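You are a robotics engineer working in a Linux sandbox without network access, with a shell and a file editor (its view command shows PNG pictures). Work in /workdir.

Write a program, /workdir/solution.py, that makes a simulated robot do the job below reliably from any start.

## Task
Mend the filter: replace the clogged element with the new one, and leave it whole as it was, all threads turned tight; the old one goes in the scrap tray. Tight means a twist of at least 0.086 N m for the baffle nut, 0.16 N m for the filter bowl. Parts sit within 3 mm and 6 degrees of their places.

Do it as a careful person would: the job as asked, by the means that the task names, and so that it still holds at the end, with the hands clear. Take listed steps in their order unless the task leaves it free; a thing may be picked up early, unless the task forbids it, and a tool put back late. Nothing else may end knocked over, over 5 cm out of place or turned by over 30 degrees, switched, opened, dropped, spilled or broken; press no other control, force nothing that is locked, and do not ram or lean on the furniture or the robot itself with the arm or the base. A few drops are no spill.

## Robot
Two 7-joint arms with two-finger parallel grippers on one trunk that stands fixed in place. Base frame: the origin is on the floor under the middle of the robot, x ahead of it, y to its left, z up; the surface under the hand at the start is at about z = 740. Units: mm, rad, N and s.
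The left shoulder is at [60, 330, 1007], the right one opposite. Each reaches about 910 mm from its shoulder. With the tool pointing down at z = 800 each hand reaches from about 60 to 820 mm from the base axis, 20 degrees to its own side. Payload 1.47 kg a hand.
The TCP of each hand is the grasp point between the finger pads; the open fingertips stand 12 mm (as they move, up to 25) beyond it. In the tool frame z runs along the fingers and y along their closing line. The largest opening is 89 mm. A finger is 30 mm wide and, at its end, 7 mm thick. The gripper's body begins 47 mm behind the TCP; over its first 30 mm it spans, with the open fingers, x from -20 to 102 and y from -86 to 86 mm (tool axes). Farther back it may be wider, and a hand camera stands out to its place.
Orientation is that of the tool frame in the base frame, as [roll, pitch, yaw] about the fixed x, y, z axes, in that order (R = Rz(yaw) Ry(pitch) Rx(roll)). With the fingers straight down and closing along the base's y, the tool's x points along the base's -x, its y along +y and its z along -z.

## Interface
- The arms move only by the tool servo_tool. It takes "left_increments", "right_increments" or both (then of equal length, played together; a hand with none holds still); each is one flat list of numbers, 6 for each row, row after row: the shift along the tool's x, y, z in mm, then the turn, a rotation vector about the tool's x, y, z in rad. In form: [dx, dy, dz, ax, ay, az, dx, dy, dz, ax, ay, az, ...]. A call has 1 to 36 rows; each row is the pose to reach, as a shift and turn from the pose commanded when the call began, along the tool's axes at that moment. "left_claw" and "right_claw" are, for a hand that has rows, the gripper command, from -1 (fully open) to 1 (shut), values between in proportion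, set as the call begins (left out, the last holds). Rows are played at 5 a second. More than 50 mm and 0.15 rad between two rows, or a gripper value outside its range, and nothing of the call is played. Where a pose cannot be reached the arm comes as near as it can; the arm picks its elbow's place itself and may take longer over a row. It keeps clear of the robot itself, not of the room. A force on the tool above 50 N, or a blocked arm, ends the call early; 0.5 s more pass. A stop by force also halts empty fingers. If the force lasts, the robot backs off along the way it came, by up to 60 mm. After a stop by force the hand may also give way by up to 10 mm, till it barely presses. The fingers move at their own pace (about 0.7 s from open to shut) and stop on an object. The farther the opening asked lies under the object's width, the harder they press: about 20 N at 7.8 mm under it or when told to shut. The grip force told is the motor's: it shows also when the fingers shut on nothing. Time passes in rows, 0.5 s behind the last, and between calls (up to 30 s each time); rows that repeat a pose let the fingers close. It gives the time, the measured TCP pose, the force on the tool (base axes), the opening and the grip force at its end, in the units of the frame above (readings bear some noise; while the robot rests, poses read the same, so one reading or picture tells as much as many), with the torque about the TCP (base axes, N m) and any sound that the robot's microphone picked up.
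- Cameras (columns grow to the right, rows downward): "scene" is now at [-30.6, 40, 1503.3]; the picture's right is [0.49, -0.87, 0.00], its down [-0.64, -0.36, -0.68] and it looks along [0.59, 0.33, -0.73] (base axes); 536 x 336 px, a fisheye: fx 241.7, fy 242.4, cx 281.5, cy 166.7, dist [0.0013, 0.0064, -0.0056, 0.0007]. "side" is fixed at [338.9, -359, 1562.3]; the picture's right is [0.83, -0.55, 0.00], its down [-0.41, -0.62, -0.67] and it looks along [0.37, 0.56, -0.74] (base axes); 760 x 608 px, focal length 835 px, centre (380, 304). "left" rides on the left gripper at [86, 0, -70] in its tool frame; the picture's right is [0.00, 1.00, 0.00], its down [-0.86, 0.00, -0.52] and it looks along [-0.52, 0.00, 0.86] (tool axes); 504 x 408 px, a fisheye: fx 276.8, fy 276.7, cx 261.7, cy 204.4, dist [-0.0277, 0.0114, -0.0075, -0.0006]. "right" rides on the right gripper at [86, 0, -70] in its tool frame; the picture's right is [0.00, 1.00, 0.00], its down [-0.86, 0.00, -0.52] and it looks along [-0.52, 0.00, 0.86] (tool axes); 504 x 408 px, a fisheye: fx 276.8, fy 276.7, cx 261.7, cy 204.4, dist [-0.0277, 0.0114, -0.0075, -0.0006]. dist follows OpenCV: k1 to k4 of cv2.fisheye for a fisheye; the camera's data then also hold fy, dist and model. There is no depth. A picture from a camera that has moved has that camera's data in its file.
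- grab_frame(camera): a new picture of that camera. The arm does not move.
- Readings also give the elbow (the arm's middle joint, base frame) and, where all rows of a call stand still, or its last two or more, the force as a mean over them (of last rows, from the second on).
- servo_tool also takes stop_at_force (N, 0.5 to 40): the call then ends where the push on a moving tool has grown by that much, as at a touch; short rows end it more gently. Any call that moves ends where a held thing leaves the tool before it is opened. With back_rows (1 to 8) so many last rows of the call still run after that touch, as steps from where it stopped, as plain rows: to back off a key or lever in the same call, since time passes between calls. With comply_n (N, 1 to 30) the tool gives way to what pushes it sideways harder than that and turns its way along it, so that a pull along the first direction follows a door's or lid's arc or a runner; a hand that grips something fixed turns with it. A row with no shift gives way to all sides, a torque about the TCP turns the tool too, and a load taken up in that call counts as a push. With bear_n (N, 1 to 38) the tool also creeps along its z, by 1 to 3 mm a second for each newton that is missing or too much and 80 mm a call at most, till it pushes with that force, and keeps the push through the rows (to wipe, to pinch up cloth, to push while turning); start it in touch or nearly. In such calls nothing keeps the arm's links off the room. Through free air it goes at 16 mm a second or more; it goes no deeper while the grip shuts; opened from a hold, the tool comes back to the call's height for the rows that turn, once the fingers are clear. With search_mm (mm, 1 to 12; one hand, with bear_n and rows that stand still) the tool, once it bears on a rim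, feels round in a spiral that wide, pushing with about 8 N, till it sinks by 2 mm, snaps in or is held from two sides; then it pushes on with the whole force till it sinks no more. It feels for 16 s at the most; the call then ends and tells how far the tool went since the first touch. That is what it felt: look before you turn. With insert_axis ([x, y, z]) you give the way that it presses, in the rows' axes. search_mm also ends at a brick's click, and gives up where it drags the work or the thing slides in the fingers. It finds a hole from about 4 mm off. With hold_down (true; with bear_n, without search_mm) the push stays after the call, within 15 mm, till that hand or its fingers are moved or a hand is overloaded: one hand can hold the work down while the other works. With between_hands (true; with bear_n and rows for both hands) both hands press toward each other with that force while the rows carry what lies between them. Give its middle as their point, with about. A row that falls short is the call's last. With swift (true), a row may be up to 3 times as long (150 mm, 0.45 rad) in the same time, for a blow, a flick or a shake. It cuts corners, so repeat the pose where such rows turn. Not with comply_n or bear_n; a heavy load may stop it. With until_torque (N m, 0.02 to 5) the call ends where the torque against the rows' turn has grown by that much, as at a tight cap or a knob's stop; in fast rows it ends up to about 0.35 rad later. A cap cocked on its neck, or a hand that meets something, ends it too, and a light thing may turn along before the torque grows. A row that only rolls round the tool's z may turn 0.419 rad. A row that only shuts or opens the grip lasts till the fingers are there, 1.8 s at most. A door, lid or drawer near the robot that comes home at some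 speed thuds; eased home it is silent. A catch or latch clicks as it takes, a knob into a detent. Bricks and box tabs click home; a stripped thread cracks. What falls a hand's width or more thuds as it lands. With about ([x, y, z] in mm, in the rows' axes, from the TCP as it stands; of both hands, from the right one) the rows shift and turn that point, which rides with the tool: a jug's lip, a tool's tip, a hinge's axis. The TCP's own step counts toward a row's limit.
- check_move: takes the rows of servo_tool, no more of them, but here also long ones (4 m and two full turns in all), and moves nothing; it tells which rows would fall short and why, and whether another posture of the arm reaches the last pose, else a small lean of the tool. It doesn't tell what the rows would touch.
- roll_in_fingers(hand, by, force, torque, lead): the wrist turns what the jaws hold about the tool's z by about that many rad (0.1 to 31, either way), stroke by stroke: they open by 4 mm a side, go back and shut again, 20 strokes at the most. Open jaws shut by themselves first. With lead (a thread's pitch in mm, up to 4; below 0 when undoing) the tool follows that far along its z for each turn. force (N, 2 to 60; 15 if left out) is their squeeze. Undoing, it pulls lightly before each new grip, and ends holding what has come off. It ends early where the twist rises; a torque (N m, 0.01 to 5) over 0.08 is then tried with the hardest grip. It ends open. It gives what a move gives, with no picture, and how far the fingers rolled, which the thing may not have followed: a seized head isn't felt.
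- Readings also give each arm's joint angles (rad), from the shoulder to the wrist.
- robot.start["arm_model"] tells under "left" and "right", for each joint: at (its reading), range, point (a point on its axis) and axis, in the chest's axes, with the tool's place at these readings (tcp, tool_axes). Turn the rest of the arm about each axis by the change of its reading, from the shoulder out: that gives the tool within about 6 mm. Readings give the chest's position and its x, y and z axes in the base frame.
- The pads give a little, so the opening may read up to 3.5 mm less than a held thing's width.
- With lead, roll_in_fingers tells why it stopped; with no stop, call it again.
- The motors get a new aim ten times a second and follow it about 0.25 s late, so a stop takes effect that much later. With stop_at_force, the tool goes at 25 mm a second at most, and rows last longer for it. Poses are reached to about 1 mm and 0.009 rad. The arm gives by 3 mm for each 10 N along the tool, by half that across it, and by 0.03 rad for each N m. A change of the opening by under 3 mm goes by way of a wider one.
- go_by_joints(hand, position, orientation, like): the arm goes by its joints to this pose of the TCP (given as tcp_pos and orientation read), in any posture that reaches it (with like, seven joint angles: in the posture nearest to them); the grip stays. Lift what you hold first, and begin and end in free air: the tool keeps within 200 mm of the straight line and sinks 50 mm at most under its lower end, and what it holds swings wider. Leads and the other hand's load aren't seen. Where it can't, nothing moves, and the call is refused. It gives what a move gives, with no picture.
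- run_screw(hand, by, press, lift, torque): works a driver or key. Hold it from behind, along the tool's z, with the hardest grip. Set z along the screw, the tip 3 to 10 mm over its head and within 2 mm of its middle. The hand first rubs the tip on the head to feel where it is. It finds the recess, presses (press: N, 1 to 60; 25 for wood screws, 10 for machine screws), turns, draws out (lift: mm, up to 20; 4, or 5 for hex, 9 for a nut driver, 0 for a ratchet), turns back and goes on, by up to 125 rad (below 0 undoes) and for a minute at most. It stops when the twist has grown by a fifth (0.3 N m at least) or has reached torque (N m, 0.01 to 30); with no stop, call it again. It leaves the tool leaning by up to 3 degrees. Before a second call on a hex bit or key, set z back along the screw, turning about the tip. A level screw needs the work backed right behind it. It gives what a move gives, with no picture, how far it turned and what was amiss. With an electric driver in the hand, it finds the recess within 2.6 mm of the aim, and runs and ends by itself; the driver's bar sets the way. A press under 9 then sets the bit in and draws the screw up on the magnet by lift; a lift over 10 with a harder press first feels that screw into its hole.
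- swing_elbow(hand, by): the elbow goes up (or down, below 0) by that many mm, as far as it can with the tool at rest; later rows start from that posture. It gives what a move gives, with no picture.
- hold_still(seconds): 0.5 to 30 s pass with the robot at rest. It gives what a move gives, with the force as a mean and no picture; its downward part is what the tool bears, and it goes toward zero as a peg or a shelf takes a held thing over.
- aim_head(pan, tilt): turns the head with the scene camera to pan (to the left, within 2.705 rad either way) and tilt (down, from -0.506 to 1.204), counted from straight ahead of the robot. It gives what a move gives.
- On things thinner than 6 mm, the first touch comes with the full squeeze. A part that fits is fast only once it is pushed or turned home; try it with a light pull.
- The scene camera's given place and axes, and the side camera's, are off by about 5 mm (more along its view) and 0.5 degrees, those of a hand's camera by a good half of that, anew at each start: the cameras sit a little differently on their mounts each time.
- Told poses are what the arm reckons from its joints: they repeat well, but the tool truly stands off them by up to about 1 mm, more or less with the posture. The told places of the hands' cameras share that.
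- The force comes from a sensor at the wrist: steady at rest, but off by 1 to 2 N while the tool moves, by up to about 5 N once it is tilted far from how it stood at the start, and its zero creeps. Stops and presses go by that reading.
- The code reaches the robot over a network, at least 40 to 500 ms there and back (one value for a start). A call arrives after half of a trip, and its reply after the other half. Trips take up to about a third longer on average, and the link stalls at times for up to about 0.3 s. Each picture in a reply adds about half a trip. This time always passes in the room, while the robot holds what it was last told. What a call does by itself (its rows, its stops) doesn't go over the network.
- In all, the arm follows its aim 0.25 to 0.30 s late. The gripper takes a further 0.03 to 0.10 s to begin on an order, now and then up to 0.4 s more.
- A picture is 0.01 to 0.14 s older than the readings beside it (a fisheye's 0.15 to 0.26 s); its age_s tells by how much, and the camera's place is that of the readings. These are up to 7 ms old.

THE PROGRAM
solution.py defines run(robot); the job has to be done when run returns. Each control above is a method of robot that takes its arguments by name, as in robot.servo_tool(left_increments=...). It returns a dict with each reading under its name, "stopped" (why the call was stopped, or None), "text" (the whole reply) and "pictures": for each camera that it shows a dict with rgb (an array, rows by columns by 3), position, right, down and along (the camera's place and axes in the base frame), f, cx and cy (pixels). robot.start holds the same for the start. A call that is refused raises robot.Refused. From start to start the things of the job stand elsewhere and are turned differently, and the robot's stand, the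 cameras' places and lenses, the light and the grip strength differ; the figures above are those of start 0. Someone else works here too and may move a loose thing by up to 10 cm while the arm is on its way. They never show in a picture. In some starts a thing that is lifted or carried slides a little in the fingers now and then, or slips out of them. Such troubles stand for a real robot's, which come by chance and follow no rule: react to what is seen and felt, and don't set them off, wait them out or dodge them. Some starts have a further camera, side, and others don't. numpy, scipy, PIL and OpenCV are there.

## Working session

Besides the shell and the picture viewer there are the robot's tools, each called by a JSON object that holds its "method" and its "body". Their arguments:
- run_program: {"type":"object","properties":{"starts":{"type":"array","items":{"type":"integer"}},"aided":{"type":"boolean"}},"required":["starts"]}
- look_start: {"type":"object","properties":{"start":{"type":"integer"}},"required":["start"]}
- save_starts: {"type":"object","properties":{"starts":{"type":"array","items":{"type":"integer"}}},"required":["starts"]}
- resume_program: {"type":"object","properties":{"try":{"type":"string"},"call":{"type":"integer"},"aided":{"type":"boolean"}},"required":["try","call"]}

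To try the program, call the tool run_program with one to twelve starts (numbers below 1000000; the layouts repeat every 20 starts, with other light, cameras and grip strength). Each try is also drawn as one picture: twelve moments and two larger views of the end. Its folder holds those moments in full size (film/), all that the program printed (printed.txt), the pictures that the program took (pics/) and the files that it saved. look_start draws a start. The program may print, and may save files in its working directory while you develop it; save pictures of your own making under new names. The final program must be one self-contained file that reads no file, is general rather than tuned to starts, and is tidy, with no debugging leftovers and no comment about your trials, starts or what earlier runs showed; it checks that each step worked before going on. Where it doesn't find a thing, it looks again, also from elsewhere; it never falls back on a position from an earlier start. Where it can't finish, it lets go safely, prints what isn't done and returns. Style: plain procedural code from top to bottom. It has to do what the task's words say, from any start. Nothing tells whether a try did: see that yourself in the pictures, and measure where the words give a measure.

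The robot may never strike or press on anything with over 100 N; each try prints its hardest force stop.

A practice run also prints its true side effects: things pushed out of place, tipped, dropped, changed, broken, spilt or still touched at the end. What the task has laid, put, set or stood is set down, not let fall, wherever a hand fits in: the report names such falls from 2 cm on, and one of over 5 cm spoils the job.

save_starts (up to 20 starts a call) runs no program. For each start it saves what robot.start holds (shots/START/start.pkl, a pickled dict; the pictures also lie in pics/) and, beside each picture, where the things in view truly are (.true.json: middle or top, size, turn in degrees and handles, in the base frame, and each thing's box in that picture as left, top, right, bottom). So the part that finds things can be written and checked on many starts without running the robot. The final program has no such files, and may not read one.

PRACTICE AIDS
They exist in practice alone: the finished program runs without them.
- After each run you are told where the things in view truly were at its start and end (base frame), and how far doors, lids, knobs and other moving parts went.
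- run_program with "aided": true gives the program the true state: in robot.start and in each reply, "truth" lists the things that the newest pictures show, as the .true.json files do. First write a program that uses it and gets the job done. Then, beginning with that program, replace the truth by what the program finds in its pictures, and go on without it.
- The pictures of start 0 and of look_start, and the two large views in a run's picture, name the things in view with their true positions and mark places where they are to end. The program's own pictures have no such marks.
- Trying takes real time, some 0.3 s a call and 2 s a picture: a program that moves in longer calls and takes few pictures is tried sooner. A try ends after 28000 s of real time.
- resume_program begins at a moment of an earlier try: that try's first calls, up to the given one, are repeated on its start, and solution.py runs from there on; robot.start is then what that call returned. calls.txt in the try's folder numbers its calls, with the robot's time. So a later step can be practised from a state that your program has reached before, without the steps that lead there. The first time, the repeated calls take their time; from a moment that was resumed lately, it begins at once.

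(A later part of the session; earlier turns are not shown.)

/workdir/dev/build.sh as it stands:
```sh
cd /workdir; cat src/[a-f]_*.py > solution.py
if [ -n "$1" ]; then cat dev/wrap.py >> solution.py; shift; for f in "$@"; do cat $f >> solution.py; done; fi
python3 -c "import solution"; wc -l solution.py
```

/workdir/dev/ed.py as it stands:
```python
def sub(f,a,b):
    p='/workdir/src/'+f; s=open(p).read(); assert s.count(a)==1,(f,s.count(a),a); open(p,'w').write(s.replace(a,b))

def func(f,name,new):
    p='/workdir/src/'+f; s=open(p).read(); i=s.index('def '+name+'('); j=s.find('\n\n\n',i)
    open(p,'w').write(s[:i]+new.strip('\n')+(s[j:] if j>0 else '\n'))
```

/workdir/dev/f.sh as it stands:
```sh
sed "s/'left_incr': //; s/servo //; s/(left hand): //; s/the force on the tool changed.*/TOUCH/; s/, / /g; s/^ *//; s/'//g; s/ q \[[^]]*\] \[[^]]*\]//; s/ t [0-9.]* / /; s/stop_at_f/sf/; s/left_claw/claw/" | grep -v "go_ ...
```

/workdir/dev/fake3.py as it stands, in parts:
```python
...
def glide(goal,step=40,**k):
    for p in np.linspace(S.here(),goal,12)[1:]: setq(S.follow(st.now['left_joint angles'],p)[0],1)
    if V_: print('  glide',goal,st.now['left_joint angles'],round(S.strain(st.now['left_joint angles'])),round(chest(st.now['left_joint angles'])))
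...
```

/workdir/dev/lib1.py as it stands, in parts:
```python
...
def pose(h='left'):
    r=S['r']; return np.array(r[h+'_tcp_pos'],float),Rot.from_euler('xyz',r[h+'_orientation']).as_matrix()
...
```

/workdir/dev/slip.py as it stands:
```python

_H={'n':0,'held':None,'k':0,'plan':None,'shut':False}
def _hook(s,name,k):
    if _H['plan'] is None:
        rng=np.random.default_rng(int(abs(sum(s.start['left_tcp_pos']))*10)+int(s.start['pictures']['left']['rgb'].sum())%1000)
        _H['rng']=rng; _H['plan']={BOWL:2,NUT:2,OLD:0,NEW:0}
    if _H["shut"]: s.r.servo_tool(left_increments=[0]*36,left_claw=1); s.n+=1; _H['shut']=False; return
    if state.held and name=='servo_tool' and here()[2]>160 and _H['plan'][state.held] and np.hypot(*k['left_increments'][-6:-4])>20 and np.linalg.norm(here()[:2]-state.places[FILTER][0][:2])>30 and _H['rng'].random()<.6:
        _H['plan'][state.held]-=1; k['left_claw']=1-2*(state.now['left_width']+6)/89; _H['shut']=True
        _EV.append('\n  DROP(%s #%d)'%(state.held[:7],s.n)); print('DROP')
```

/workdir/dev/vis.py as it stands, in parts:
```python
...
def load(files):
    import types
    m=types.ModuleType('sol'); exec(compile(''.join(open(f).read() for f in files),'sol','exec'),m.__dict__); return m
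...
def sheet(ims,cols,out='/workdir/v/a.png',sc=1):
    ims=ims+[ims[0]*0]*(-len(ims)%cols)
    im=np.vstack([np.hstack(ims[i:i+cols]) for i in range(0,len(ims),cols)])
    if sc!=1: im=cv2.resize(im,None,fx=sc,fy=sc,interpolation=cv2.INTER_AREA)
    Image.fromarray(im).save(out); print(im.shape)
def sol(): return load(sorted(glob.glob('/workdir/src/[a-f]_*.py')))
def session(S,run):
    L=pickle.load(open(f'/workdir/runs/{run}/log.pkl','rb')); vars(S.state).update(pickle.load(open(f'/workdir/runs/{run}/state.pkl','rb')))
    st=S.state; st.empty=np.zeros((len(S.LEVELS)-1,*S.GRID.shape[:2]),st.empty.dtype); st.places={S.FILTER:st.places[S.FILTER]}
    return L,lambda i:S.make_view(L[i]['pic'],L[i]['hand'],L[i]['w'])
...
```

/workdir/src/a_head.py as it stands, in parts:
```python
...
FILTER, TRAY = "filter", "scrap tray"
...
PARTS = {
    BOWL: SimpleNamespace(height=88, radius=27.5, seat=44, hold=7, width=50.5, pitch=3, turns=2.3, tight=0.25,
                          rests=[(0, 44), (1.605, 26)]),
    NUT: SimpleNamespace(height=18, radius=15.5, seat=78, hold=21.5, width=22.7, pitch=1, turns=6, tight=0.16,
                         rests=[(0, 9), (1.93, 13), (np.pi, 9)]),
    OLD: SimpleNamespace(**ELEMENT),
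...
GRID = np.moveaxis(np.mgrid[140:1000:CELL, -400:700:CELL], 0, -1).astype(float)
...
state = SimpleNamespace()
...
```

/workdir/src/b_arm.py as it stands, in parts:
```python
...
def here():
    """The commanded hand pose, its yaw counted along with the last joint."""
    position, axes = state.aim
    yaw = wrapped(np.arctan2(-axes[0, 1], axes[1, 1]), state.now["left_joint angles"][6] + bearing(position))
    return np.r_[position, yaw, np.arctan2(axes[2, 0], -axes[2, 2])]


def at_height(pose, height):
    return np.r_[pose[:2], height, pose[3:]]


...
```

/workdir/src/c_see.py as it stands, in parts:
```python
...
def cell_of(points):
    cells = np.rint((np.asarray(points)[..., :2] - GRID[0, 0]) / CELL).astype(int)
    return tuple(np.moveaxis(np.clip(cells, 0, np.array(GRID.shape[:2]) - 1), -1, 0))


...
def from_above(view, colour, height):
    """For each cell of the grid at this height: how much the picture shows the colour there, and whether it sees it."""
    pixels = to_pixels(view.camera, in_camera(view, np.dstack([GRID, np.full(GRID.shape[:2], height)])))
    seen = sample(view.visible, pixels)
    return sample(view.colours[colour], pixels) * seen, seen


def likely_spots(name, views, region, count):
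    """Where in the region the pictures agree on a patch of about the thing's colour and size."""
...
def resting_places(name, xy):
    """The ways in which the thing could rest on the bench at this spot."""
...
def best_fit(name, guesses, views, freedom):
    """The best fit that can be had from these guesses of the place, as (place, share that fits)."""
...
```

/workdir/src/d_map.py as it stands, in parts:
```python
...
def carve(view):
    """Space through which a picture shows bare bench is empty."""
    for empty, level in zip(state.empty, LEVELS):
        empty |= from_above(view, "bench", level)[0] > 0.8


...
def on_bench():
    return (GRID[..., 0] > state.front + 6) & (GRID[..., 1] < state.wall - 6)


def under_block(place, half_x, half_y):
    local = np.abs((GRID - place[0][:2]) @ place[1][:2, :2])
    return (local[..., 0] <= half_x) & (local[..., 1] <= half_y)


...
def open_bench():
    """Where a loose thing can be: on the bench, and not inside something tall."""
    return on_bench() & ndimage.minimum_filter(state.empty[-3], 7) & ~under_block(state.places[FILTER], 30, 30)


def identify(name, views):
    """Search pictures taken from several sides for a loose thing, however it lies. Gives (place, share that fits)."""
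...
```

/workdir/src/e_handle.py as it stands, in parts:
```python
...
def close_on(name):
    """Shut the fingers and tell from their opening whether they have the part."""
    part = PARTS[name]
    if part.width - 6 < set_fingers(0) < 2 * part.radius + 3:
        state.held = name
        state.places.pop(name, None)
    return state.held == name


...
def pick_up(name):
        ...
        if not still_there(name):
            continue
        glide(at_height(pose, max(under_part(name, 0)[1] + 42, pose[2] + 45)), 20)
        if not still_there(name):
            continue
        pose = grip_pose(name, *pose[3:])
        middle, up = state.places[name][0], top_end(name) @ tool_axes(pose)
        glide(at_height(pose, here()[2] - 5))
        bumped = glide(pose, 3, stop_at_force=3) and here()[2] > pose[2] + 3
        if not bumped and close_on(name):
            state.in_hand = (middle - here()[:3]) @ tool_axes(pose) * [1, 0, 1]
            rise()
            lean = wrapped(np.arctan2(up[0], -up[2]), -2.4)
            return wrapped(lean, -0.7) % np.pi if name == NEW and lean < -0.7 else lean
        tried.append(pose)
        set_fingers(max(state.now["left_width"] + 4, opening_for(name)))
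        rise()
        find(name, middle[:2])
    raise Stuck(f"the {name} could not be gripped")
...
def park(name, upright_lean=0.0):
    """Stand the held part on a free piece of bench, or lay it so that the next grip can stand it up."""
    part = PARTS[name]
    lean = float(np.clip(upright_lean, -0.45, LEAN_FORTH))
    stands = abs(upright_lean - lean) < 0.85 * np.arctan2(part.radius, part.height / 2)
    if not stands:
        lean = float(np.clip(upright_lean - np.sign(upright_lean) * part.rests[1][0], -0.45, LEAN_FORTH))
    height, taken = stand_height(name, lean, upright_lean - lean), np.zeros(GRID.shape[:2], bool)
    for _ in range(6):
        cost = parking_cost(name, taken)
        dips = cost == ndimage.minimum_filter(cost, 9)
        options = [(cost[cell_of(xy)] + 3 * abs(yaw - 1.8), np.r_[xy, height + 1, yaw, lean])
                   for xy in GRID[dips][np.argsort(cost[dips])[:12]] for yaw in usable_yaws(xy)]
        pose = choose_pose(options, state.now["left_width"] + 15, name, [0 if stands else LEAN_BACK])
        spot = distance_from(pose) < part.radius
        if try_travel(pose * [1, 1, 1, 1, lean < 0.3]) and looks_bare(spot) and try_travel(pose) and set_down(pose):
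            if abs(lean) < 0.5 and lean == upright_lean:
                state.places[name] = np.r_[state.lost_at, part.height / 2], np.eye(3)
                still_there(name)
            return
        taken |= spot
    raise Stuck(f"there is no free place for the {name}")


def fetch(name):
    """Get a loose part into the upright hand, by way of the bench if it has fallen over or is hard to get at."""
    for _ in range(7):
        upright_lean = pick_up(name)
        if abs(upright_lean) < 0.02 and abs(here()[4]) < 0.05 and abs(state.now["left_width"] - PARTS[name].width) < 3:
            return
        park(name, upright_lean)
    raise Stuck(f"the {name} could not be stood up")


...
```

```bash
cd /workdir; R=($(cat dev/runs20.txt)); export OMP_NUM_THREADS=1 OPENBLAS_NUM_THREADS=1; time (timeout 560 python dev/fake.py 3 ${R[@]:0:10} > /tmp/a.txt 2>&1 & timeout 560 python dev/fake.py 3 ${R[@]:10} > /tmp/b.txt 2>&1; wait); cat /tmp/a.txt /tmp/b.txt | sed "s/'//g; s/mq2.*q3/q3/; s/elb[^,]*,//" | cut -c1-170; sed -i 's/{BOWL:2,NUT:2,OLD:0,NEW:0}/{BOWL:1,NUT:1,OLD:1,NEW:1}/' dev/slip.py; sh dev/build.sh dev dev/slip.py
```

```text
019_start40 [548.  40.] leans 2 {s: 21.56, q3: 0.02,  body: 431.22, bulge: 360.55} 0 []
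034_start301 [548. -10.] leans 0 {s: 47.14, q3: -0.66,  body: 431.09, bulge: 447.67} 0 []
034_start302 [548. -10.] leans 2 {s: 27.92, q3: -0.36,  body: 427.08, bulge: 394.61} 0 []
034_start303 [549.  -9.] leans 0 {s: 40.56, q3: -0.65,  body: 424.5, bulge: 441.61} 0 []
034_start304 [548. -10.] leans 1 {s: 32.23, q3: -0.03,  body: 424.98, bulge: 405.55} 0 []
034_start305 [548.  -9.] leans 1 {s: 38.53, q3: -0.18,  body: 424.14, bulge: 433.06} 0 []
025_start66 [498.  41.] leans 1 {s: 132.55, q3: -0.86,  body: 446.59, bulge: 370.29} 0 []
034_start307 [498.  -9.] leans 3 {s: 48.72, q3: 0.44,  body: 434.43, bulge: 444.96} 0 []
022_start48 [498.  39.] leans 2 {s: 30.22, q3: -0.01,  body: 426.06, bulge: 348.68} 0 []
034_start309 [498. -10.] leans 2 {s: 55.01, q3: -0.17,  body: 430.0, bulge: 447.13} 0 []
025_start90 [498.  89.] leans 1 {s: 154.93, q3: -0.13,  body: 397.73, bulge: 301.31} 0 []
034_start311 [648.  90.] leans 3 {s: 34.53, q3: 0.4,  body: 377.8, bulge: 364.42} 0 []
034_start312 [647.  89.] leans 0 {s: 10.09, q3: -0.84,  body: 426.64, bulge: 307.82} 0 []
026_start93 [449.  40.] leans 3 {s: 99.28, q3: -1.02,  body: 449.64, bulge: 394.4} 0 []
034_start314 [598. -11.] leans 3 {s: 95.39, q3: -0.08,  body: 451.47, bulge: 405.73} 0 []
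026_start75 [448.  90.] leans 6 {s: 27.97, q3: -0.97,  body: 431.82, bulge: 366.74} 0 []
038_start75116 [449.  88.] leans 1 {s: 209.23, q3: -0.9,  body: 406.11, bulge: 369.58} 0 []
024_start77 [647.  90.] leans 0 {s: 17.05, q3: -0.81,  body: 354.61, bulge: 288.65} 0 []
034_start318 [549. -10.] leans 2 {s: 62.95, q3: 0.39,  body: 428.41, bulge: 460.49} 0 []
034_start319 [548.  39.] leans 3 {s: 25.87, q3: -0.08,  body: 435.48, bulge: 347.58} 0 []
1293 solution.py
real	2m0.250s
user	3m43.390s
sys	0m1.159s
```

{"method": "run_program", "body": {"starts": [836,830,826,827,833,835], "aided": true}}

```text
start 836: the program ran to its end; ended at 1012 s after 487 calls; force stops 0; side effects: none; picture: runs/041_start836/film.png
truly, at the start (base frame, mm): new element middle [388.0, 67.0, 757.0], turned -114.0 degrees; baffle nut middle [448.0, 90.0, 827.0], turned -90.0 degrees; filter bowl middle [448.0, 90.0, 828.0], turned -90.0 degrees; clogged element middle [448.0, 90.0, 801.0], turned -90.0 degrees; scrap tray top [521.0, 223.0, 744.0], turned -97.0 degrees; cavity plate middle [523.0, -113.0, 751.0], turned -90.0 degrees; core plate middle [408.0, -113.0, 749.0], turned -90.0 degrees; spares tray middle [378.0, 250.0, 746.0], turned -90.0 degrees; ejector plate middle [293.0, -123.0, 772.0], turned -90.0 degrees; scrap tray middle [521.0, 223.0, 755.0], turned -97.0 degrees
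truly, at the end (base frame, mm): new element middle [448.0, 91.0, 801.0], turned -131.0 degrees; baffle nut middle [448.0, 90.0, 827.0], turned 23.0 degrees; filter bowl middle [575.0, 434.0, 766.0], turned -114.0 degrees; clogged element middle [522.0, 223.0, 761.0], turned -36.0 degrees; scrap tray top [521.0, 224.0, 744.0], turned -97.0 degrees; leaflet middle [734.0, 247.0, 873.0], turned -94.0 degrees; scrap tray middle [521.0, 224.0, 755.0], turned -97.0 degrees; spares tray middle [378.0, 250.0, 746.0], turned -90.0 degrees; spacer block middle [293.0, -523.0, 757.0], turned -90.0 degrees; ejector plate middle [293.0, -123.0, 772.0], turned -90.0 degrees; spacer block middle [293.0, -593.0, 757.0], turned -90.0 degrees; core plate middle [408.0, -113.0, 749.0], turned -90.0 degrees; pin holder middle [508.0, -583.0, 754.0], turned -90.0 degrees; cavity plate middle [523.0, -113.0, 751.0], turned -90.0 degrees
['The baffle nut is tight at 0.19 N m.', 'Stopped: there is no free place for the filter bowl. Not done: install the filter bowl'] calls 487 pics 58 {'out': 368, 'F': 8, 'dq': 0.24} 0.71 0.0 
  DROP(filter  #74) heard: thud recover(filter bowl slipped out of the finge) None find(filt err0 tilt91/92) -0.5 0.13 
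  DROP(new ele #206) heard: thud, thud recover(new element slipped out of the finge) None find(new  err1 tilt0/0) lean-0.30 0.13 
  DROP(baffle  #328) heard: thud recover(baffle nut slipped out of the finger) None find(baff err3 tilt0/0) M0.19 -0.6 lean-1.41

start 830: the program ran to its end; ended at 555 s after 315 calls; force stops 0; side effects: none; picture: runs/041_start830/film.png
truly, at the start (base frame, mm): new element middle [437.0, 163.0, 757.0], turned 56.0 degrees; baffle nut middle [498.0, 90.0, 827.0], turned -90.0 degrees; filter bowl middle [498.0, 90.0, 828.0], turned -90.0 degrees; clogged element middle [498.0, 90.0, 801.0], turned -90.0 degrees; scrap tray top [613.0, 197.0, 744.0], turned -110.0 degrees; ejector plate middle [343.0, -123.0, 772.0], turned -90.0 degrees; core plate middle [458.0, -113.0, 749.0], turned -90.0 degrees; spares tray middle [428.0, 250.0, 746.0], turned -90.0 degrees; cavity plate middle [573.0, -113.0, 751.0], turned -90.0 degrees
truly, at the end (base frame, mm): new element middle [459.0, 190.0, 752.0], turned -82.0 degrees; baffle nut middle [574.0, 85.0, 749.0], turned -76.0 degrees; filter bowl middle [773.0, 77.0, 766.0], turned 97.0 degrees; clogged element middle [612.0, 196.0, 761.0], turned -64.0 degrees; scrap tray top [613.0, 197.0, 744.0], turned -110.0 degrees; spares tray middle [429.0, 251.0, 746.0], turned -89.0 degrees; scrap tray middle [613.0, 197.0, 755.0], turned -110.0 degrees; spacer block middle [343.0, -523.0, 757.0], turned -90.0 degrees; leaflet middle [808.0, 316.0, 873.0], turned -92.0 degrees; core plate middle [458.0, -113.0, 749.0], turned -90.0 degrees; cavity plate middle [573.0, -113.0, 751.0], turned -90.0 degrees; ejector plate middle [343.0, -123.0, 772.0], turned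 -90.0 degrees; spacer block middle [343.0, -593.0, 757.0], turned -90.0 degrees
['Stopped: the hand has no room or reach for the new element. Not done: install the new element, install the baffle nut, install the filter bowl'] calls 315 pics 49 {'out': 433, 'F': 6, 'dq': 0.09} -0.19 -0.1 
  DROP(filter  #65) heard: thud recover(filter bowl slipped out of the finge) None find(filt err0 tilt91/92) -0.5 
  DROP(baffle  #152) recover(baffle nut slipped out of the finger) None find(baff err0 tilt0/0) 0.03 
  DROP(new ele #202) heard: thud recover(new element slipped out of the finge) None find(new  err0 tilt90/90) find(new  err0 tilt90/90) find(new  err0 tilt90/90) find(new  err0 tilt90/90) find(new  err0 tilt90/90) find(new  err0 tilt90/90)

start 826: the program ran to its end; ended at 1183 s after 517 calls; force stops 0; side effects: none; picture: runs/041_start826/film.png
truly, at the start (base frame, mm): new element middle [398.0, 52.0, 757.0], turned -177.0 degrees; baffle nut middle [498.0, 40.0, 827.0], turned -90.0 degrees; filter bowl middle [498.0, 40.0, 828.0], turned -90.0 degrees; clogged element middle [498.0, 40.0, 801.0], turned -90.0 degrees; scrap tray top [585.0, 210.0, 744.0], turned -103.0 degrees; spares tray middle [428.0, 200.0, 746.0], turned -90.0 degrees; ejector plate middle [343.0, -173.0, 772.0], turned -90.0 degrees; core plate middle [458.0, -163.0, 749.0], turned -90.0 degrees; scrap tray middle [585.0, 210.0, 755.0], turned -103.0 degrees; cavity plate middle [573.0, -163.0, 751.0], turned -90.0 degrees
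truly, at the end (base frame, mm): new element middle [498.0, 41.0, 801.0], turned -153.0 degrees; baffle nut middle [498.0, 40.0, 827.0], turned 46.0 degrees; filter bowl middle [498.0, 40.0, 828.0], turned 174.0 degrees; clogged element middle [585.0, 210.0, 761.0], turned 58.0 degrees; scrap tray top [585.0, 210.0, 744.0], turned -103.0 degrees; spares tray middle [428.0, 200.0, 746.0], turned -90.0 degrees; scrap tray middle [585.0, 210.0, 755.0], turned -103.0 degrees; core plate middle [458.0, -163.0, 749.0], turned -90.0 degrees; cavity plate middle [573.0, -163.0, 751.0], turned -90.0 degrees; ejector plate middle [343.0, -173.0, 772.0], turned -90.0 degrees; spacer block middle [343.0, -573.0, 757.0], turned -90.0 degrees; leaflet middle [828.0, 285.0, 873.0], turned -74.0 degrees; spacer block middle [343.0, -643.0, 757.0], turned -90.0 degrees
['The baffle nut is tight at 0.17 N m.', 'The filter bowl is tight at 0.28 N m.', 'The filter is mended.'] calls 517 pics 55 {'out': 429, 'F': 10, 'dq': 0.11} -0.19 -0.1 -0.2 0.33 
  DROP(new ele #183) heard: thud recover(new element slipped out of the finge) None find(new  err0 tilt90/90) lean1.37 find(new  err0 tilt0/0) 0.23 
  DROP(baffle  #280) heard: thud recover(baffle nut slipped out of the finger) None find(baff err0 tilt0/0) M0.17 -0.2 
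  DROP(filter  #381) recover(filter bowl slipped out of the finge) None find(filt err0 tilt91/92) lean1.41 find(filt err0 tilt0/0) FAIL screw_on M0.28 -0.1

start 827: the program ran to its end; ended at 707 s after 407 calls; force stops 0; side effects: filter element old was dropped, not set down; picture: runs/041_start827/film.png
truly, at the start (base frame, mm): new element middle [376.0, 23.0, 757.0], turned 68.0 degrees; baffle nut middle [498.0, -10.0, 827.0], turned -90.0 degrees; filter bowl middle [498.0, -10.0, 828.0], turned -90.0 degrees; clogged element middle [498.0, -10.0, 801.0], turned -90.0 degrees; scrap tray top [594.0, 158.0, 744.0], turned -120.0 degrees; ejector plate middle [343.0, -223.0, 772.0], turned -90.0 degrees; core plate middle [458.0, -213.0, 749.0], turned -90.0 degrees; cavity plate middle [573.0, -213.0, 751.0], turned -90.0 degrees; spares tray middle [428.0, 150.0, 746.0], turned -90.0 degrees; scrap tray middle [594.0, 158.0, 755.0], turned -120.0 degrees
truly, at the end (base frame, mm): new element middle [376.0, 23.0, 757.0], turned 68.0 degrees; baffle nut middle [335.0, -66.0, 749.0], turned -146.0 degrees; filter bowl middle [608.0, 17.0, 784.0], turned -45.0 degrees; clogged element middle [539.0, 62.0, 753.0], turned -105.0 degrees; scrap tray top [594.0, 159.0, 744.0], turned -120.0 degrees; scrap tray middle [594.0, 159.0, 755.0], turned -120.0 degrees; spares tray middle [428.0, 150.0, 746.0], turned -90.0 degrees; leaflet middle [812.0, 221.0, 873.0], turned -88.0 degrees; ejector plate middle [343.0, -223.0, 772.0], turned -90.0 degrees; core plate middle [458.0, -213.0, 749.0], turned -90.0 degrees; cavity plate middle [573.0, -213.0, 751.0], turned -90.0 degrees; spacer block middle [343.0, -623.0, 757.0],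 turned -90.0 degrees
['Stopped: the clogged element could not be gripped. Not done: discard the clogged element, install the new element, install the baffle nut, install the'] calls 407 pics 66 {'out': 454, 'F': 5, 'dq': 0.1} 0.71 0.0 -0.1 0.43 
  DROP(clogged #160) heard: thud recover(clogged element slipped out of the f) None find(clog err1 tilt90/90) find(clog err0 tilt90/90) find(clog err0 tilt90/90) find(clog err0 tilt90/90) find(clog err0 tilt90/90) find(clog err0 tilt90/90) find(clog err0 tilt90/90) find(clog err0 tilt90/90) find(clog err0 tilt90/90) find(clog err0 tilt90/90) find(clog err0 tilt90/90)

start 833: the program ran to its end; ended at 2569 s after 1188 calls; force stops 0; side effects: none; picture: runs/041_start833/film.png
truly, at the start (base frame, mm): new element middle [484.0, 364.0, 757.0], turned -124.0 degrees; baffle nut middle [448.0, 40.0, 827.0], turned -90.0 degrees; filter bowl middle [448.0, 40.0, 828.0], turned -90.0 degrees; clogged element middle [448.0, 40.0, 801.0], turned -90.0 degrees; scrap tray top [510.0, 253.0, 744.0], turned -69.0 degrees; spares tray middle [378.0, 200.0, 746.0], turned -90.0 degrees; scrap tray middle [510.0, 253.0, 755.0], turned -69.0 degrees; cavity plate middle [523.0, -163.0, 751.0], turned -90.0 degrees; core plate middle [408.0, -163.0, 749.0], turned -90.0 degrees; ejector plate middle [293.0, -173.0, 772.0], turned -90.0 degrees
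truly, at the end (base frame, mm): new element middle [223.0, 390.0, 753.0], turned -76.0 degrees; baffle nut middle [321.0, 64.0, 753.0], turned -111.0 degrees; filter bowl middle [561.0, 39.0, 784.0], turned -47.0 degrees; clogged element middle [509.0, 252.0, 761.0], turned -40.0 degrees; scrap tray top [510.0, 253.0, 744.0], turned -69.0 degrees; leaflet middle [747.0, 165.0, 873.0], turned -76.0 degrees; cavity plate middle [523.0, -163.0, 751.0], turned -90.0 degrees; core plate middle [408.0, -163.0, 749.0], turned -90.0 degrees; scrap tray middle [510.0, 253.0, 755.0], turned -69.0 degrees; spares tray middle [378.0, 200.0, 746.0], turned -90.0 degrees; ejector plate middle [293.0, -173.0, 772.0], turned -90.0 degrees; spacer block middle [293.0, -573.0, 757.0], turned -90.0 degrees; spacer block middle [293.0, -643.0, 757.0], turned -90.0 degrees
['Stopped: the new element could not be gripped. Not done: install the new element, install the baffle nut, install the filter bowl'] calls 1188 pics 359 {'out': 417, 'F': 8, 'dq': 0.1} -1.29 0.1 -0.1 
  DROP(baffle  #144) heard: thud recover(baffle nut slipped out of the finger) None find(baff err2 tilt110/106) 0.33 
  DROP(new ele #197) heard: thud, thud recover(new element slipped out of the finge) None find(new  err518 tilt18/90) find(new  err519 tilt18/90) moved(new ele) find(new  err519 tilt19/90) moved(new ele) find(new  err519 tilt17/90) moved(new ele) find(new  err520 tilt18/90) moved(new ele) find(new  err519 tilt18/90) moved(new ele) find(new  err519 tilt18/90) moved(new ele) find(new  err519 tilt18/90) moved(new ele) find(new  err519 tilt18/90) moved(new ele) find(new  err518 tilt18/90) moved(new ele) find(new  err520 tilt17/90) moved(new ele)

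start 835: the program ran to its end; ended at 2370 s after 1101 calls; force stops 0; side effects: none; picture: runs/041_start835/film.png
truly, at the start (base frame, mm): new element middle [356.0, 351.0, 757.0], turned 63.0 degrees; baffle nut middle [448.0, 90.0, 827.0], turned -90.0 degrees; filter bowl middle [448.0, 90.0, 828.0], turned -90.0 degrees; clogged element middle [448.0, 90.0, 801.0], turned -90.0 degrees; scrap tray top [501.0, 281.0, 744.0], turned -94.0 degrees; spares tray middle [378.0, 250.0, 746.0], turned -90.0 degrees; scrap tray middle [501.0, 281.0, 755.0], turned -94.0 degrees; core plate middle [408.0, -113.0, 749.0], turned -90.0 degrees; ejector plate middle [293.0, -123.0, 772.0], turned -90.0 degrees; cavity plate middle [523.0, -113.0, 751.0], turned -90.0 degrees
truly, at the end (base frame, mm): new element middle [448.0, 90.0, 801.0], turned 116.0 degrees; baffle nut middle [448.0, 90.0, 827.0], turned -176.0 degrees; filter bowl middle [577.0, -29.0, 766.0], turned 31.0 degrees; clogged element middle [503.0, 288.0, 757.0], turned -11.0 degrees; scrap tray top [499.0, 282.0, 744.0], turned -94.0 degrees; cavity plate middle [523.0, -113.0, 751.0], turned -90.0 degrees; core plate middle [408.0, -113.0, 749.0], turned -90.0 degrees; ejector plate middle [293.0, -123.0, 772.0], turned -90.0 degrees; spacer block middle [293.0, -523.0, 757.0], turned -90.0 degrees; spacer block middle [293.0, -593.0, 757.0], turned -90.0 degrees; leaflet middle [757.0, 247.0, 873.0], turned -79.0 degrees; scrap tray middle [499.0, 282.0, 755.0], turned -94.0 degrees; spares tray middle [378.0, 250.0, 746.0], turned -90.0 degrees; leaflet middle [787.0, -348.0, 873.0], turned -90.0 degrees; pin holder middle [508.0, -583.0, 754.0], turned -90.0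 degrees
['The baffle nut is tight at 0.16 N m.', 'Stopped: the hand has no room or reach for the filter bowl. Not done: install the filter bowl'] calls 1100 pics 245 {'out': 431, 'F': 24, 'dq': 0.32} 0.11 -0.2 -0.5 
  DROP(baffle  #153) heard: thud recover(baffle nut slipped out of the finger) None find(baff err0 tilt0/0) 0.33 
  DROP(clogged #183) heard: thud recover(clogged element slipped out of the f) None find(clog err1 tilt90/90) find(clog err1 tilt90/90) lean-1.17 lean-0.30 
  DROP(new ele #281) heard: thud recover(new element slipped out of the finge) None find(new  err352 tilt114/90) find(new  err490 tilt90/90) moved(new ele) find(new  err362 tilt64/90) moved(new ele) find(new  err490 tilt90/90) moved(new ele) find(new  err0 tilt90/90) moved(new ele) lean1.37 find(new  err0 tilt0/180) 0.43 M0.16 -0.5 moved(filter ) 
  DROP(filter  #882) recover(filter bowl slipped out of the finge) None find(filt err1 tilt91/92) find(filt err2 tilt91/92) find(filt err2 tilt91/92) find(filt err2 tilt91/92) find(filt err1 tilt91/92)
```

```bash
cd /workdir; for r in 827 830 835; do echo == $r; f=runs/041_start$r/log.txt; n=$(grep -n "^DROP" $f | tail -1 | cut -d: -f1); tail -n +$n $f | grep "< plan_grip\|'stop_at_f': 3}" | sh dev/f.sh 100 | sed 's/{.*}//' | tail -n +2 | head -10; done; echo == 836; f=runs/041_start836/log.txt; n=$(grep -n "> park" $f | tail -1 | cut -d: -f1); tail -n +$n $f | grep "> \|< \|PIC" | cut -c1-70 | head -30
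```

```text
== 827
< plan_grip [542.22 62.22 27.03 2.87 0.0] 
#189  [542.3 60.8 32.29] y2.87 F [0.2 0.1 0.6] M 0.01 w 39.4  row 14 TOUCH
< plan_grip [536.46 63.04 27.03 -0.28 0.0] 
#214  [536.8 63.7 32.19] y-0.28 F [0.0 -0.1 0.6] M 0.01 w 39.4  row 14 TOUCH
< plan_grip [545.69 60.55 29.52 2.86 -0.2] 
#231  [545.4 59.8 33.99] y2.87 F [0.3 -0.1 1.1] M 0.02 w 39.4  row 13 TOUCH
< plan_grip [533.19 64.02 29.52 -0.28 -0.2] 
#259  [533.3 63.8 34.59] y-0.28 F [-0.7 0.4 1.2] M 0.01 w 39.4  row 14 TOUCH
< plan_grip [539.31 62.57 29.52 2.86 0.2] 
#278  [539.2 60.9 34.79] y2.86 F [-0.5 0.4 0.8] M 0.0 w 39.4  row 14 TOUCH
== 830
#211  [497.9 89.7 115.19] y0.60 F [0.4 -0.3 -0.1] M -0.02 w 14.0  
< plan_grip [469.33 191.59 30.69 3.28 -0.35] 
#232  [470.0 192.0 39.49] y-3.00 F [0.6 0.3 0.4] M -0.01 w 40.0  row 13 TOUCH
< plan_grip [471.73 192.02 31.11 3.28 -0.45] 
#249  [472.1 192.2 39.99] y-3.01 F [0.4 -0.1 0.1] M -0.02 w 40.4  row 13 TOUCH
< plan_grip [466.02 191.13 29.52 3.27 -0.2] 
#266  [466.2 191.1 38.19] y-3.02 F [0.4 -0.3 0.7] M -0.02 w 40.4  row 13 TOUCH
< plan_grip [462.3 190.79 27.03 3.27 0.0] 
#283  [462.6 190.3 35.79] y-3.01 F [0.3 -0.4 0.2] M -0.01 w 40.4  row 13 TOUCH
< plan_grip [456.43 190.11 27.03 0.13 0.0] 
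== 835
#901  [446.7 89.3 169.09] y0.55 F [0.3 0.6 0.7] M -0.03 w 0.0  
< plan_grip [572.67 -23.58 34.0 5.22 -0.35] 
#937  [573.9 -24.5 45.29] y-1.06 F [-0.7 -0.1 1.3] M 0.01 w 69.9  row 18 TOUCH
< plan_grip [571.07 -22.63 34.0 5.22 -0.45] 
#984  [574.9 -23.9 45.89] y-1.07 F [-1.3 0.0 1.0] M 0.05 w 69.9  row 18 TOUCH
< plan_grip [572.46 -24.84 34.0 5.21 -0.2] 
#1031  [575.0 -24.5 43.29] y-1.06 F [-0.1 0.5 1.3] M -0.02 w 69.9  row 18 TOUCH
< plan_grip [573.34 -26.2 34.0 5.22 0.0] 
#1080  [576.2 -26.6 41.19] y-1.06 F [0.3 0.1 1.5] M 0.0 w 69.9  row 20 TOUCH
== 836
  > park filter bowl -1.41
   > travel [560.0, 88.0, 34.98, 0.85, 0.2]
   #443 PIC 52 [('new', [448, 91, 801], 0), ('baf', [448, 90, 827], 0)
   > travel [536.0, 20.0, 34.98, 2.12, 0.2]
   #447 PIC 53 [('new', [448, 91, 801], 0), ('baf', [448, 90, 827], 0)
   > travel [512.0, 360.0, 34.98, 1.77, 0.2]
   #459 PIC 54 [('new', [448, 91, 801], 0), ('baf', [448, 90, 827], 0)
   > travel [336.0, 28.0, 34.98, 0.47, 0.2]
   #466 PIC 55 [('new', [448, 91, 801], 0), ('baf', [448, 90, 827], 0)
   > travel [600.0, 16.0, 34.98, 1.37, 0.2]
   #471 PIC 56 [('new', [448, 91, 801], 0), ('baf', [448, 90, 827], 0)
   > travel [576.0, 432.0, 34.98, 5.9, 0.2]
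   #480 PIC 57 [('new', [448, 91, 801], 0), ('baf', [448, 90, 827], 0)
> withdraw
 > feel_down [576.02, 432.1, 30.0, 5.9, 0.2] 5
 < feel_down 5.89 
```

```bash
cd /workdir; python - <<'E'
import sys; sys.path.insert(0,'dev')
from vis import *
ims=[]
for r,idx in (('827',[-4]),('830',[-4]),('835',[-4]),('836',[-6,-5]),('833',[-5])):
    L=pickle.load(open(f'runs/041_start{r}/log.pkl','rb'))
    for i in idx:
        im=L[i]['pic']['rgb'].copy(); cv2.putText(im,r+' '+str(np.round(L[i]['hand'],1)),(3,14),0,.45,(255,255,0),1); ims.append(im)
sheet(ims,3,sc=.9)
E
```

```text
(734, 1361, 3)
```

View /workdir/v/a.png

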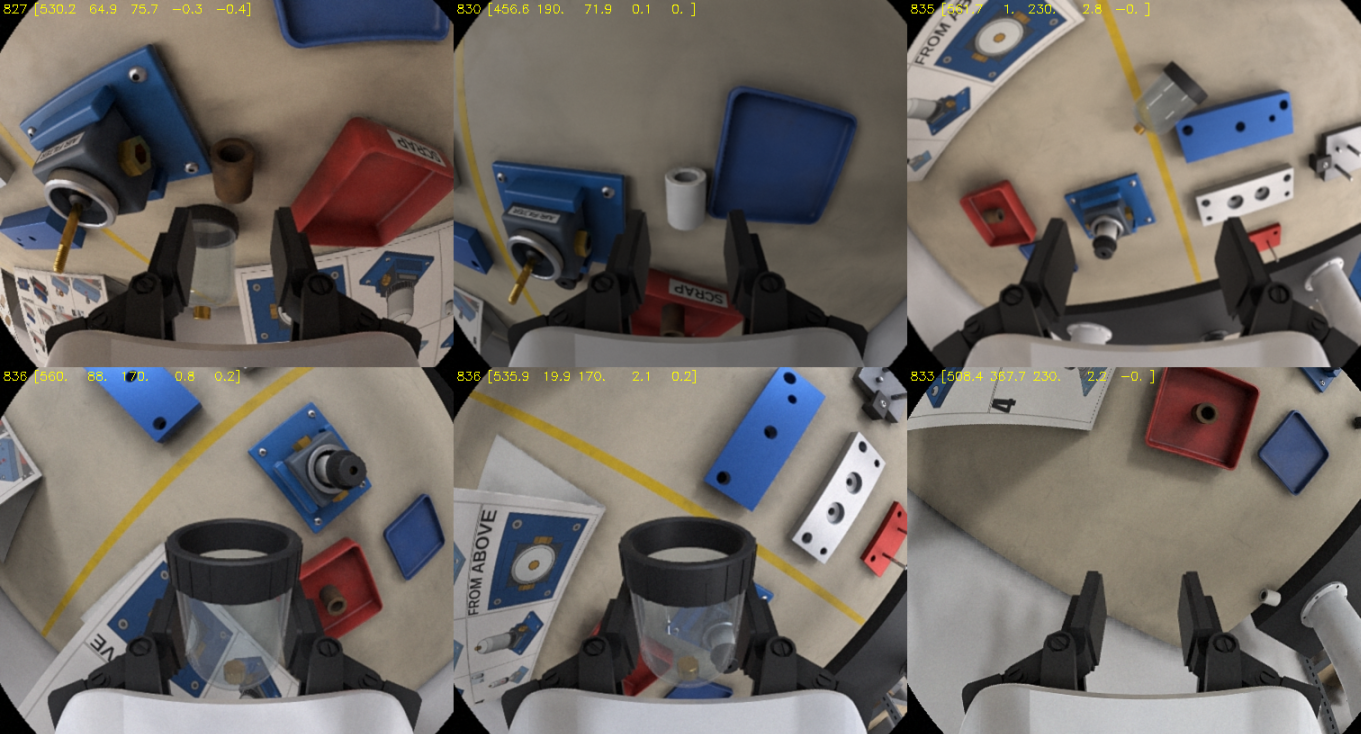

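```bash
cd /workdir; python - <<'E'
import sys; sys.path.insert(0,'dev')
from ed import *
sub('e_handle.py','''        bumped = glide(pose, 3, stop_at_force=3) and here()[2] > pose[2] + 3
        if not bumped and close_on(name):
''','''        if glide(pose, 3, stop_at_force=3):
            glide(at_height(pose, here()[2] + 1))  # a finger has landed on something beside the part
        if here()[2] < pose[2] + 9 + PARTS[name].radius / 4 and close_on(name):
''')
sub('e_handle.py','''        if abs(upright_lean) < 0.02 and abs(here()[4]) < 0.05 and abs(state.now["left_width"] - PARTS[name].width) < 3:
''','''        amiss = max(abs(state.now["left_width"] - part.width), abs(state.in_hand[2] - part.hold))
        if abs(upright_lean) < 0.02 and abs(here()[4]) < 0.05 and amiss < 3:
''')
sub('e_handle.py','''    for _ in range(7):
        upright_lean''','''    part = PARTS[name]
    for _ in range(7):
        upright_lean''')
sub('e_handle.py','lean < 0.3]) and looks_bare','lean < 0]) and looks_bare')
E
f=runs/041_start835/log.txt; n=$(grep -n "^DROP" $f | sed -n 3p | cut -d: -f1); tail -n +$n $f | grep "PIC\|< identify\|> find" | awk '/PIC/{p=$0; next} {print substr($0,1,75), substr(p,1,50)}' | sed 's/  */ /g' | head -14
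```

```text
 > find new element [604.0, 231.92] 
 < identify (([570.56, 95.62, 20.75], '..'), 0.44) #304 PIC 32 [('new', [224, -45, 753], 90), ('b
 < identify (([560.92, 98.18, 12.5], '..'), 0.43) #312 PIC 35 [('new', [224, -45, 753], 90), ('b
 < identify (([664.05, 259.44, 12.5], '..'), 0.43) #319 PIC 38 [('new', [224, -45, 753], 90), ('b
 < identify (([562.57, 44.27, 12.5], '..'), 0.33) #329 PIC 41 [('new', [224, -45, 753], 90), ('b
 < identify (([665.22, 249.23, 12.5], '..'), 0.45) #337 PIC 44 [('new', [224, -45, 753], 90), ('b
 < identify (([707.01, 40.35, 12.5], '..'), 0.51) #344 PIC 47 [('new', [224, -45, 753], 90), ('b
 < identify (([664.59, 248.04, 12.5], '..'), 0.49) #351 PIC 50 [('new', [224, -45, 753], 90), ('b
 < identify (([665.28, 244.84, 12.5], '..'), 0.39) #366 PIC 53 [('new', [224, -45, 753], 90), ('b
 < identify (([555.86, 73.37, 21.82], '..'), 0.52) #376 PIC 56 [('new', [224, -45, 753], 90), ('b
 < identify (([571.39, 94.23, 22.3], '..'), 0.45) #385 PIC 59 [('new', [224, -45, 753], 90), ('b
 > find new element [555.86, 73.37] #390 PIC 60 [('new', [224, -45, 753], 90), ('b
 < identify (([707.06, 42.1, 12.5], '..'), 0.45) #397 PIC 63 [('new', [224, -45, 753], 90), ('
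 < identify (([706.56, 41.91, 12.5], '..'), 0.44) #404 PIC 66 [('new', [224, -45, 753], 90), ('
```

```bash
cd /workdir; cat > dev/t_edge.py <<'E'
import sys; sys.path.insert(0,'dev')
from vis import *
S=sol(); st=S.state
for run,i0 in (('041_start835',30),('041_start833',None)):
    L,V=session(S,run); st.empty=pickle.load(open(f'runs/{run}/state.pkl','rb'))['empty']
    if i0 is None: i0=next(i for i,e in enumerate(L) if e['truth'][S.NEW]['tilt']==90)
    print(run,st.front,st.wall,i0)
    for i in range(i0,i0+27,3):
        vs=[V(j) for j in range(i,i+3)]; t=np.array(L[i+2]['truth'][S.NEW]['centre'])[:2]
        sp=S.likely_spots(S.NEW,vs,S.open_bench(),30); d=[np.linalg.norm(s-t) for s in sp]
        print(i,L[i+2]['hand'][:2].round(),t,'open',S.open_bench()[S.cell_of(t)],S.on_bench()[S.cell_of(t)],'seen',[np.round([a[S.cell_of(t)] for a in S.from_above(v,'white',17)],1).tolist() for v in vs].__repr__()[:60],'rank',np.argmin(d),round(min(d)),'fit',round(S.best_fit(S.NEW,S.resting_places(S.NEW,t),vs,S.SLIDE)[1],2))
E
python dev/t_edge.py
```

```text
041_start835 208.0 636.0 30
30 [604. 252.] [224. -45.] open False True seen [[0.0, 0.0], [0.0, 0.0], [0.0, 0.0]] rank 17 177 fit 0.0
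33 [537. 280.] [224. -45.] open False True seen [[0.0, 0.0], [0.0, 0.0], [0.0, 0.0]] rank 14 168 fit 0.0
36 [537. 110.] [224. -45.] open False True seen [[0.0, 0.0], [0.0, 0.0], [0.0, 0.0]] rank 17 21 fit 0.11
39 [537. 421.] [224. -45.] open False True seen [[0.0, 0.0], [0.0, 0.0], [0.0, 0.0]] rank 23 212 fit 0.0
42 [502. 244.] [224. -45.] open False True seen [[0.0, 0.0], [1.0, 1.0], [0.0, 0.0]] rank 14 14 fit 0.21
45 [524. -50.] [224. -45.] open False True seen [[0.0, 0.0], [1.0, 1.0], [1.0, 1.0]] rank 3 14 fit 0.82
48 [402.  37.] [224. -45.] open False True seen [[0.0, 0.0], [1.0, 1.0], [1.0, 1.0]] rank 2 14 fit 0.75
51 [484. 480.] [224. -45.] open False True seen [[0.0, 0.0], [0.0, 0.0], [0.0, 0.0]] rank 25 112 fit 0.0
54 [317. -60.] [224. -45.] open False True seen [[1.0, 1.0], [1.0, 1.0], [1.0, 1.0]] rank 1 14 fit 0.79
041_start833 208.0 588.0 19
19 [447.  62.] [223. 390.] open False True seen [[0.0, 0.0], [0.0, 0.0], [0.0, 0.0]] rank 22 214 fit 0.0
22 [537.  62.] [223. 390.] open False True seen [[0.0, 0.0], [0.0, 0.0], [0.0, 0.0]] rank 20 262 fit 0.0
25 [371.   5.] [223. 390.] open False True seen [[0.0, 0.0], [0.0, 0.0], [0.0, 0.0]] rank 18 210 fit 0.0
28 [502. -76.] [223. 390.] open False True seen [[0.0, 0.0], [0.0, 0.0], [0.0, 0.0]] rank 18 235 fit 0.0
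31 [537. 231.] [223. 390.] open False True seen [[1.0, 1.0], [0.0, 0.0], [0.0, 0.0]] rank 23 195 fit 0.38
34 [ 317. -108.] [223. 390.] open False True seen [[0.0, 0.0], [0.0, 0.0], [0.0, 0.0]] rank 16 276 fit 0.0
37 [480. 169.] [223. 390.] open False True seen [[1.0, 1.0], [0.0, 0.0], [0.0, 0.0]] rank 18 203 fit 0.27
40 [537. 373.] [223. 390.] open False True seen [[1.0, 1.0], [1.0, 1.0], [1.0, 1.0]] rank 24 234 fit 0.67
43 [504. 404.] [223. 390.] open False True seen [[1.0, 1.0], [0.0, 0.0], [1.0, 1.0]] rank 23 207 fit 0.67
```

```bash
cd /workdir; python - <<'E'
import sys; sys.path.insert(0,'dev')
from ed import *
func('d_map.py','open_bench','''
def open_bench():
    """Where a loose thing can be: on the bench, and not inside the filter or something tall behind it."""
    low = ndimage.minimum_filter(state.empty[-3], 7) | (GRID[..., 0] < state.places[FILTER][0][0])
    return on_bench() & low & ~under_block(state.places[FILTER], 30, 30)
''')
E
cat > dev/t_surv.py <<'E'
import sys; sys.path.insert(0,'dev')
from vis import *
S=sol(); st=S.state; out=[]
for run in sys.argv[1:]:
    run=run.split('/')[-1]; L,V=session(S,run); vs=[V(i) for i in range(8)]
    for v in vs: S.carve(v)
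    t=np.array(L[3]['truth'][S.NEW]['centre'])[:2]; sp=S.likely_spots(S.NEW,vs[:4],S.open_bench(),30)
    p,s=S.identify(S.NEW,vs[:4]); out.append('r%d/e%.0f/%.2f'%(np.argmin([np.linalg.norm(x-t) for x in sp]),np.linalg.norm(p[0][:2]-t),s))
print(*out)
E
python dev/t_edge.py | sed 's/seen.*rank/rank/' | awk '$NF>0.5' & python dev/t_surv.py $(cat dev/runs20.txt); wait; sh dev/build.sh dev dev/slip.py
```

```text
041_start835 208.0 636.0 30
45 [524. -50.] [224. -45.] open True True rank 0 4 fit 0.82
48 [402.  37.] [224. -45.] open True True rank 0 3 fit 0.75
54 [317. -60.] [224. -45.] open True True rank 0 1 fit 0.79
041_start833 208.0 588.0 19
40 [537. 373.] [223. 390.] open True True rank 0 7 fit 0.67
43 [504. 404.] [223. 390.] open True True rank 0 7 fit 0.67
r0/e1/0.87 r0/e1/0.80 r0/e0/0.78 r2/e2/0.77 r1/e1/0.78 r0/e1/0.84 r0/e0/0.85 r0/e0/0.87 r5/e2/0.82 r0/e1/0.81 r0/e2/0.86 r1/e1/0.73 r0/e2/0.91 r0/e0/0.91 r2/e2/0.84 r0/e0/0.92 r1/e2/0.72 r0/e1/0.84 r1/e2/0.85 r0/e1/0.81
1297 solution.py
```

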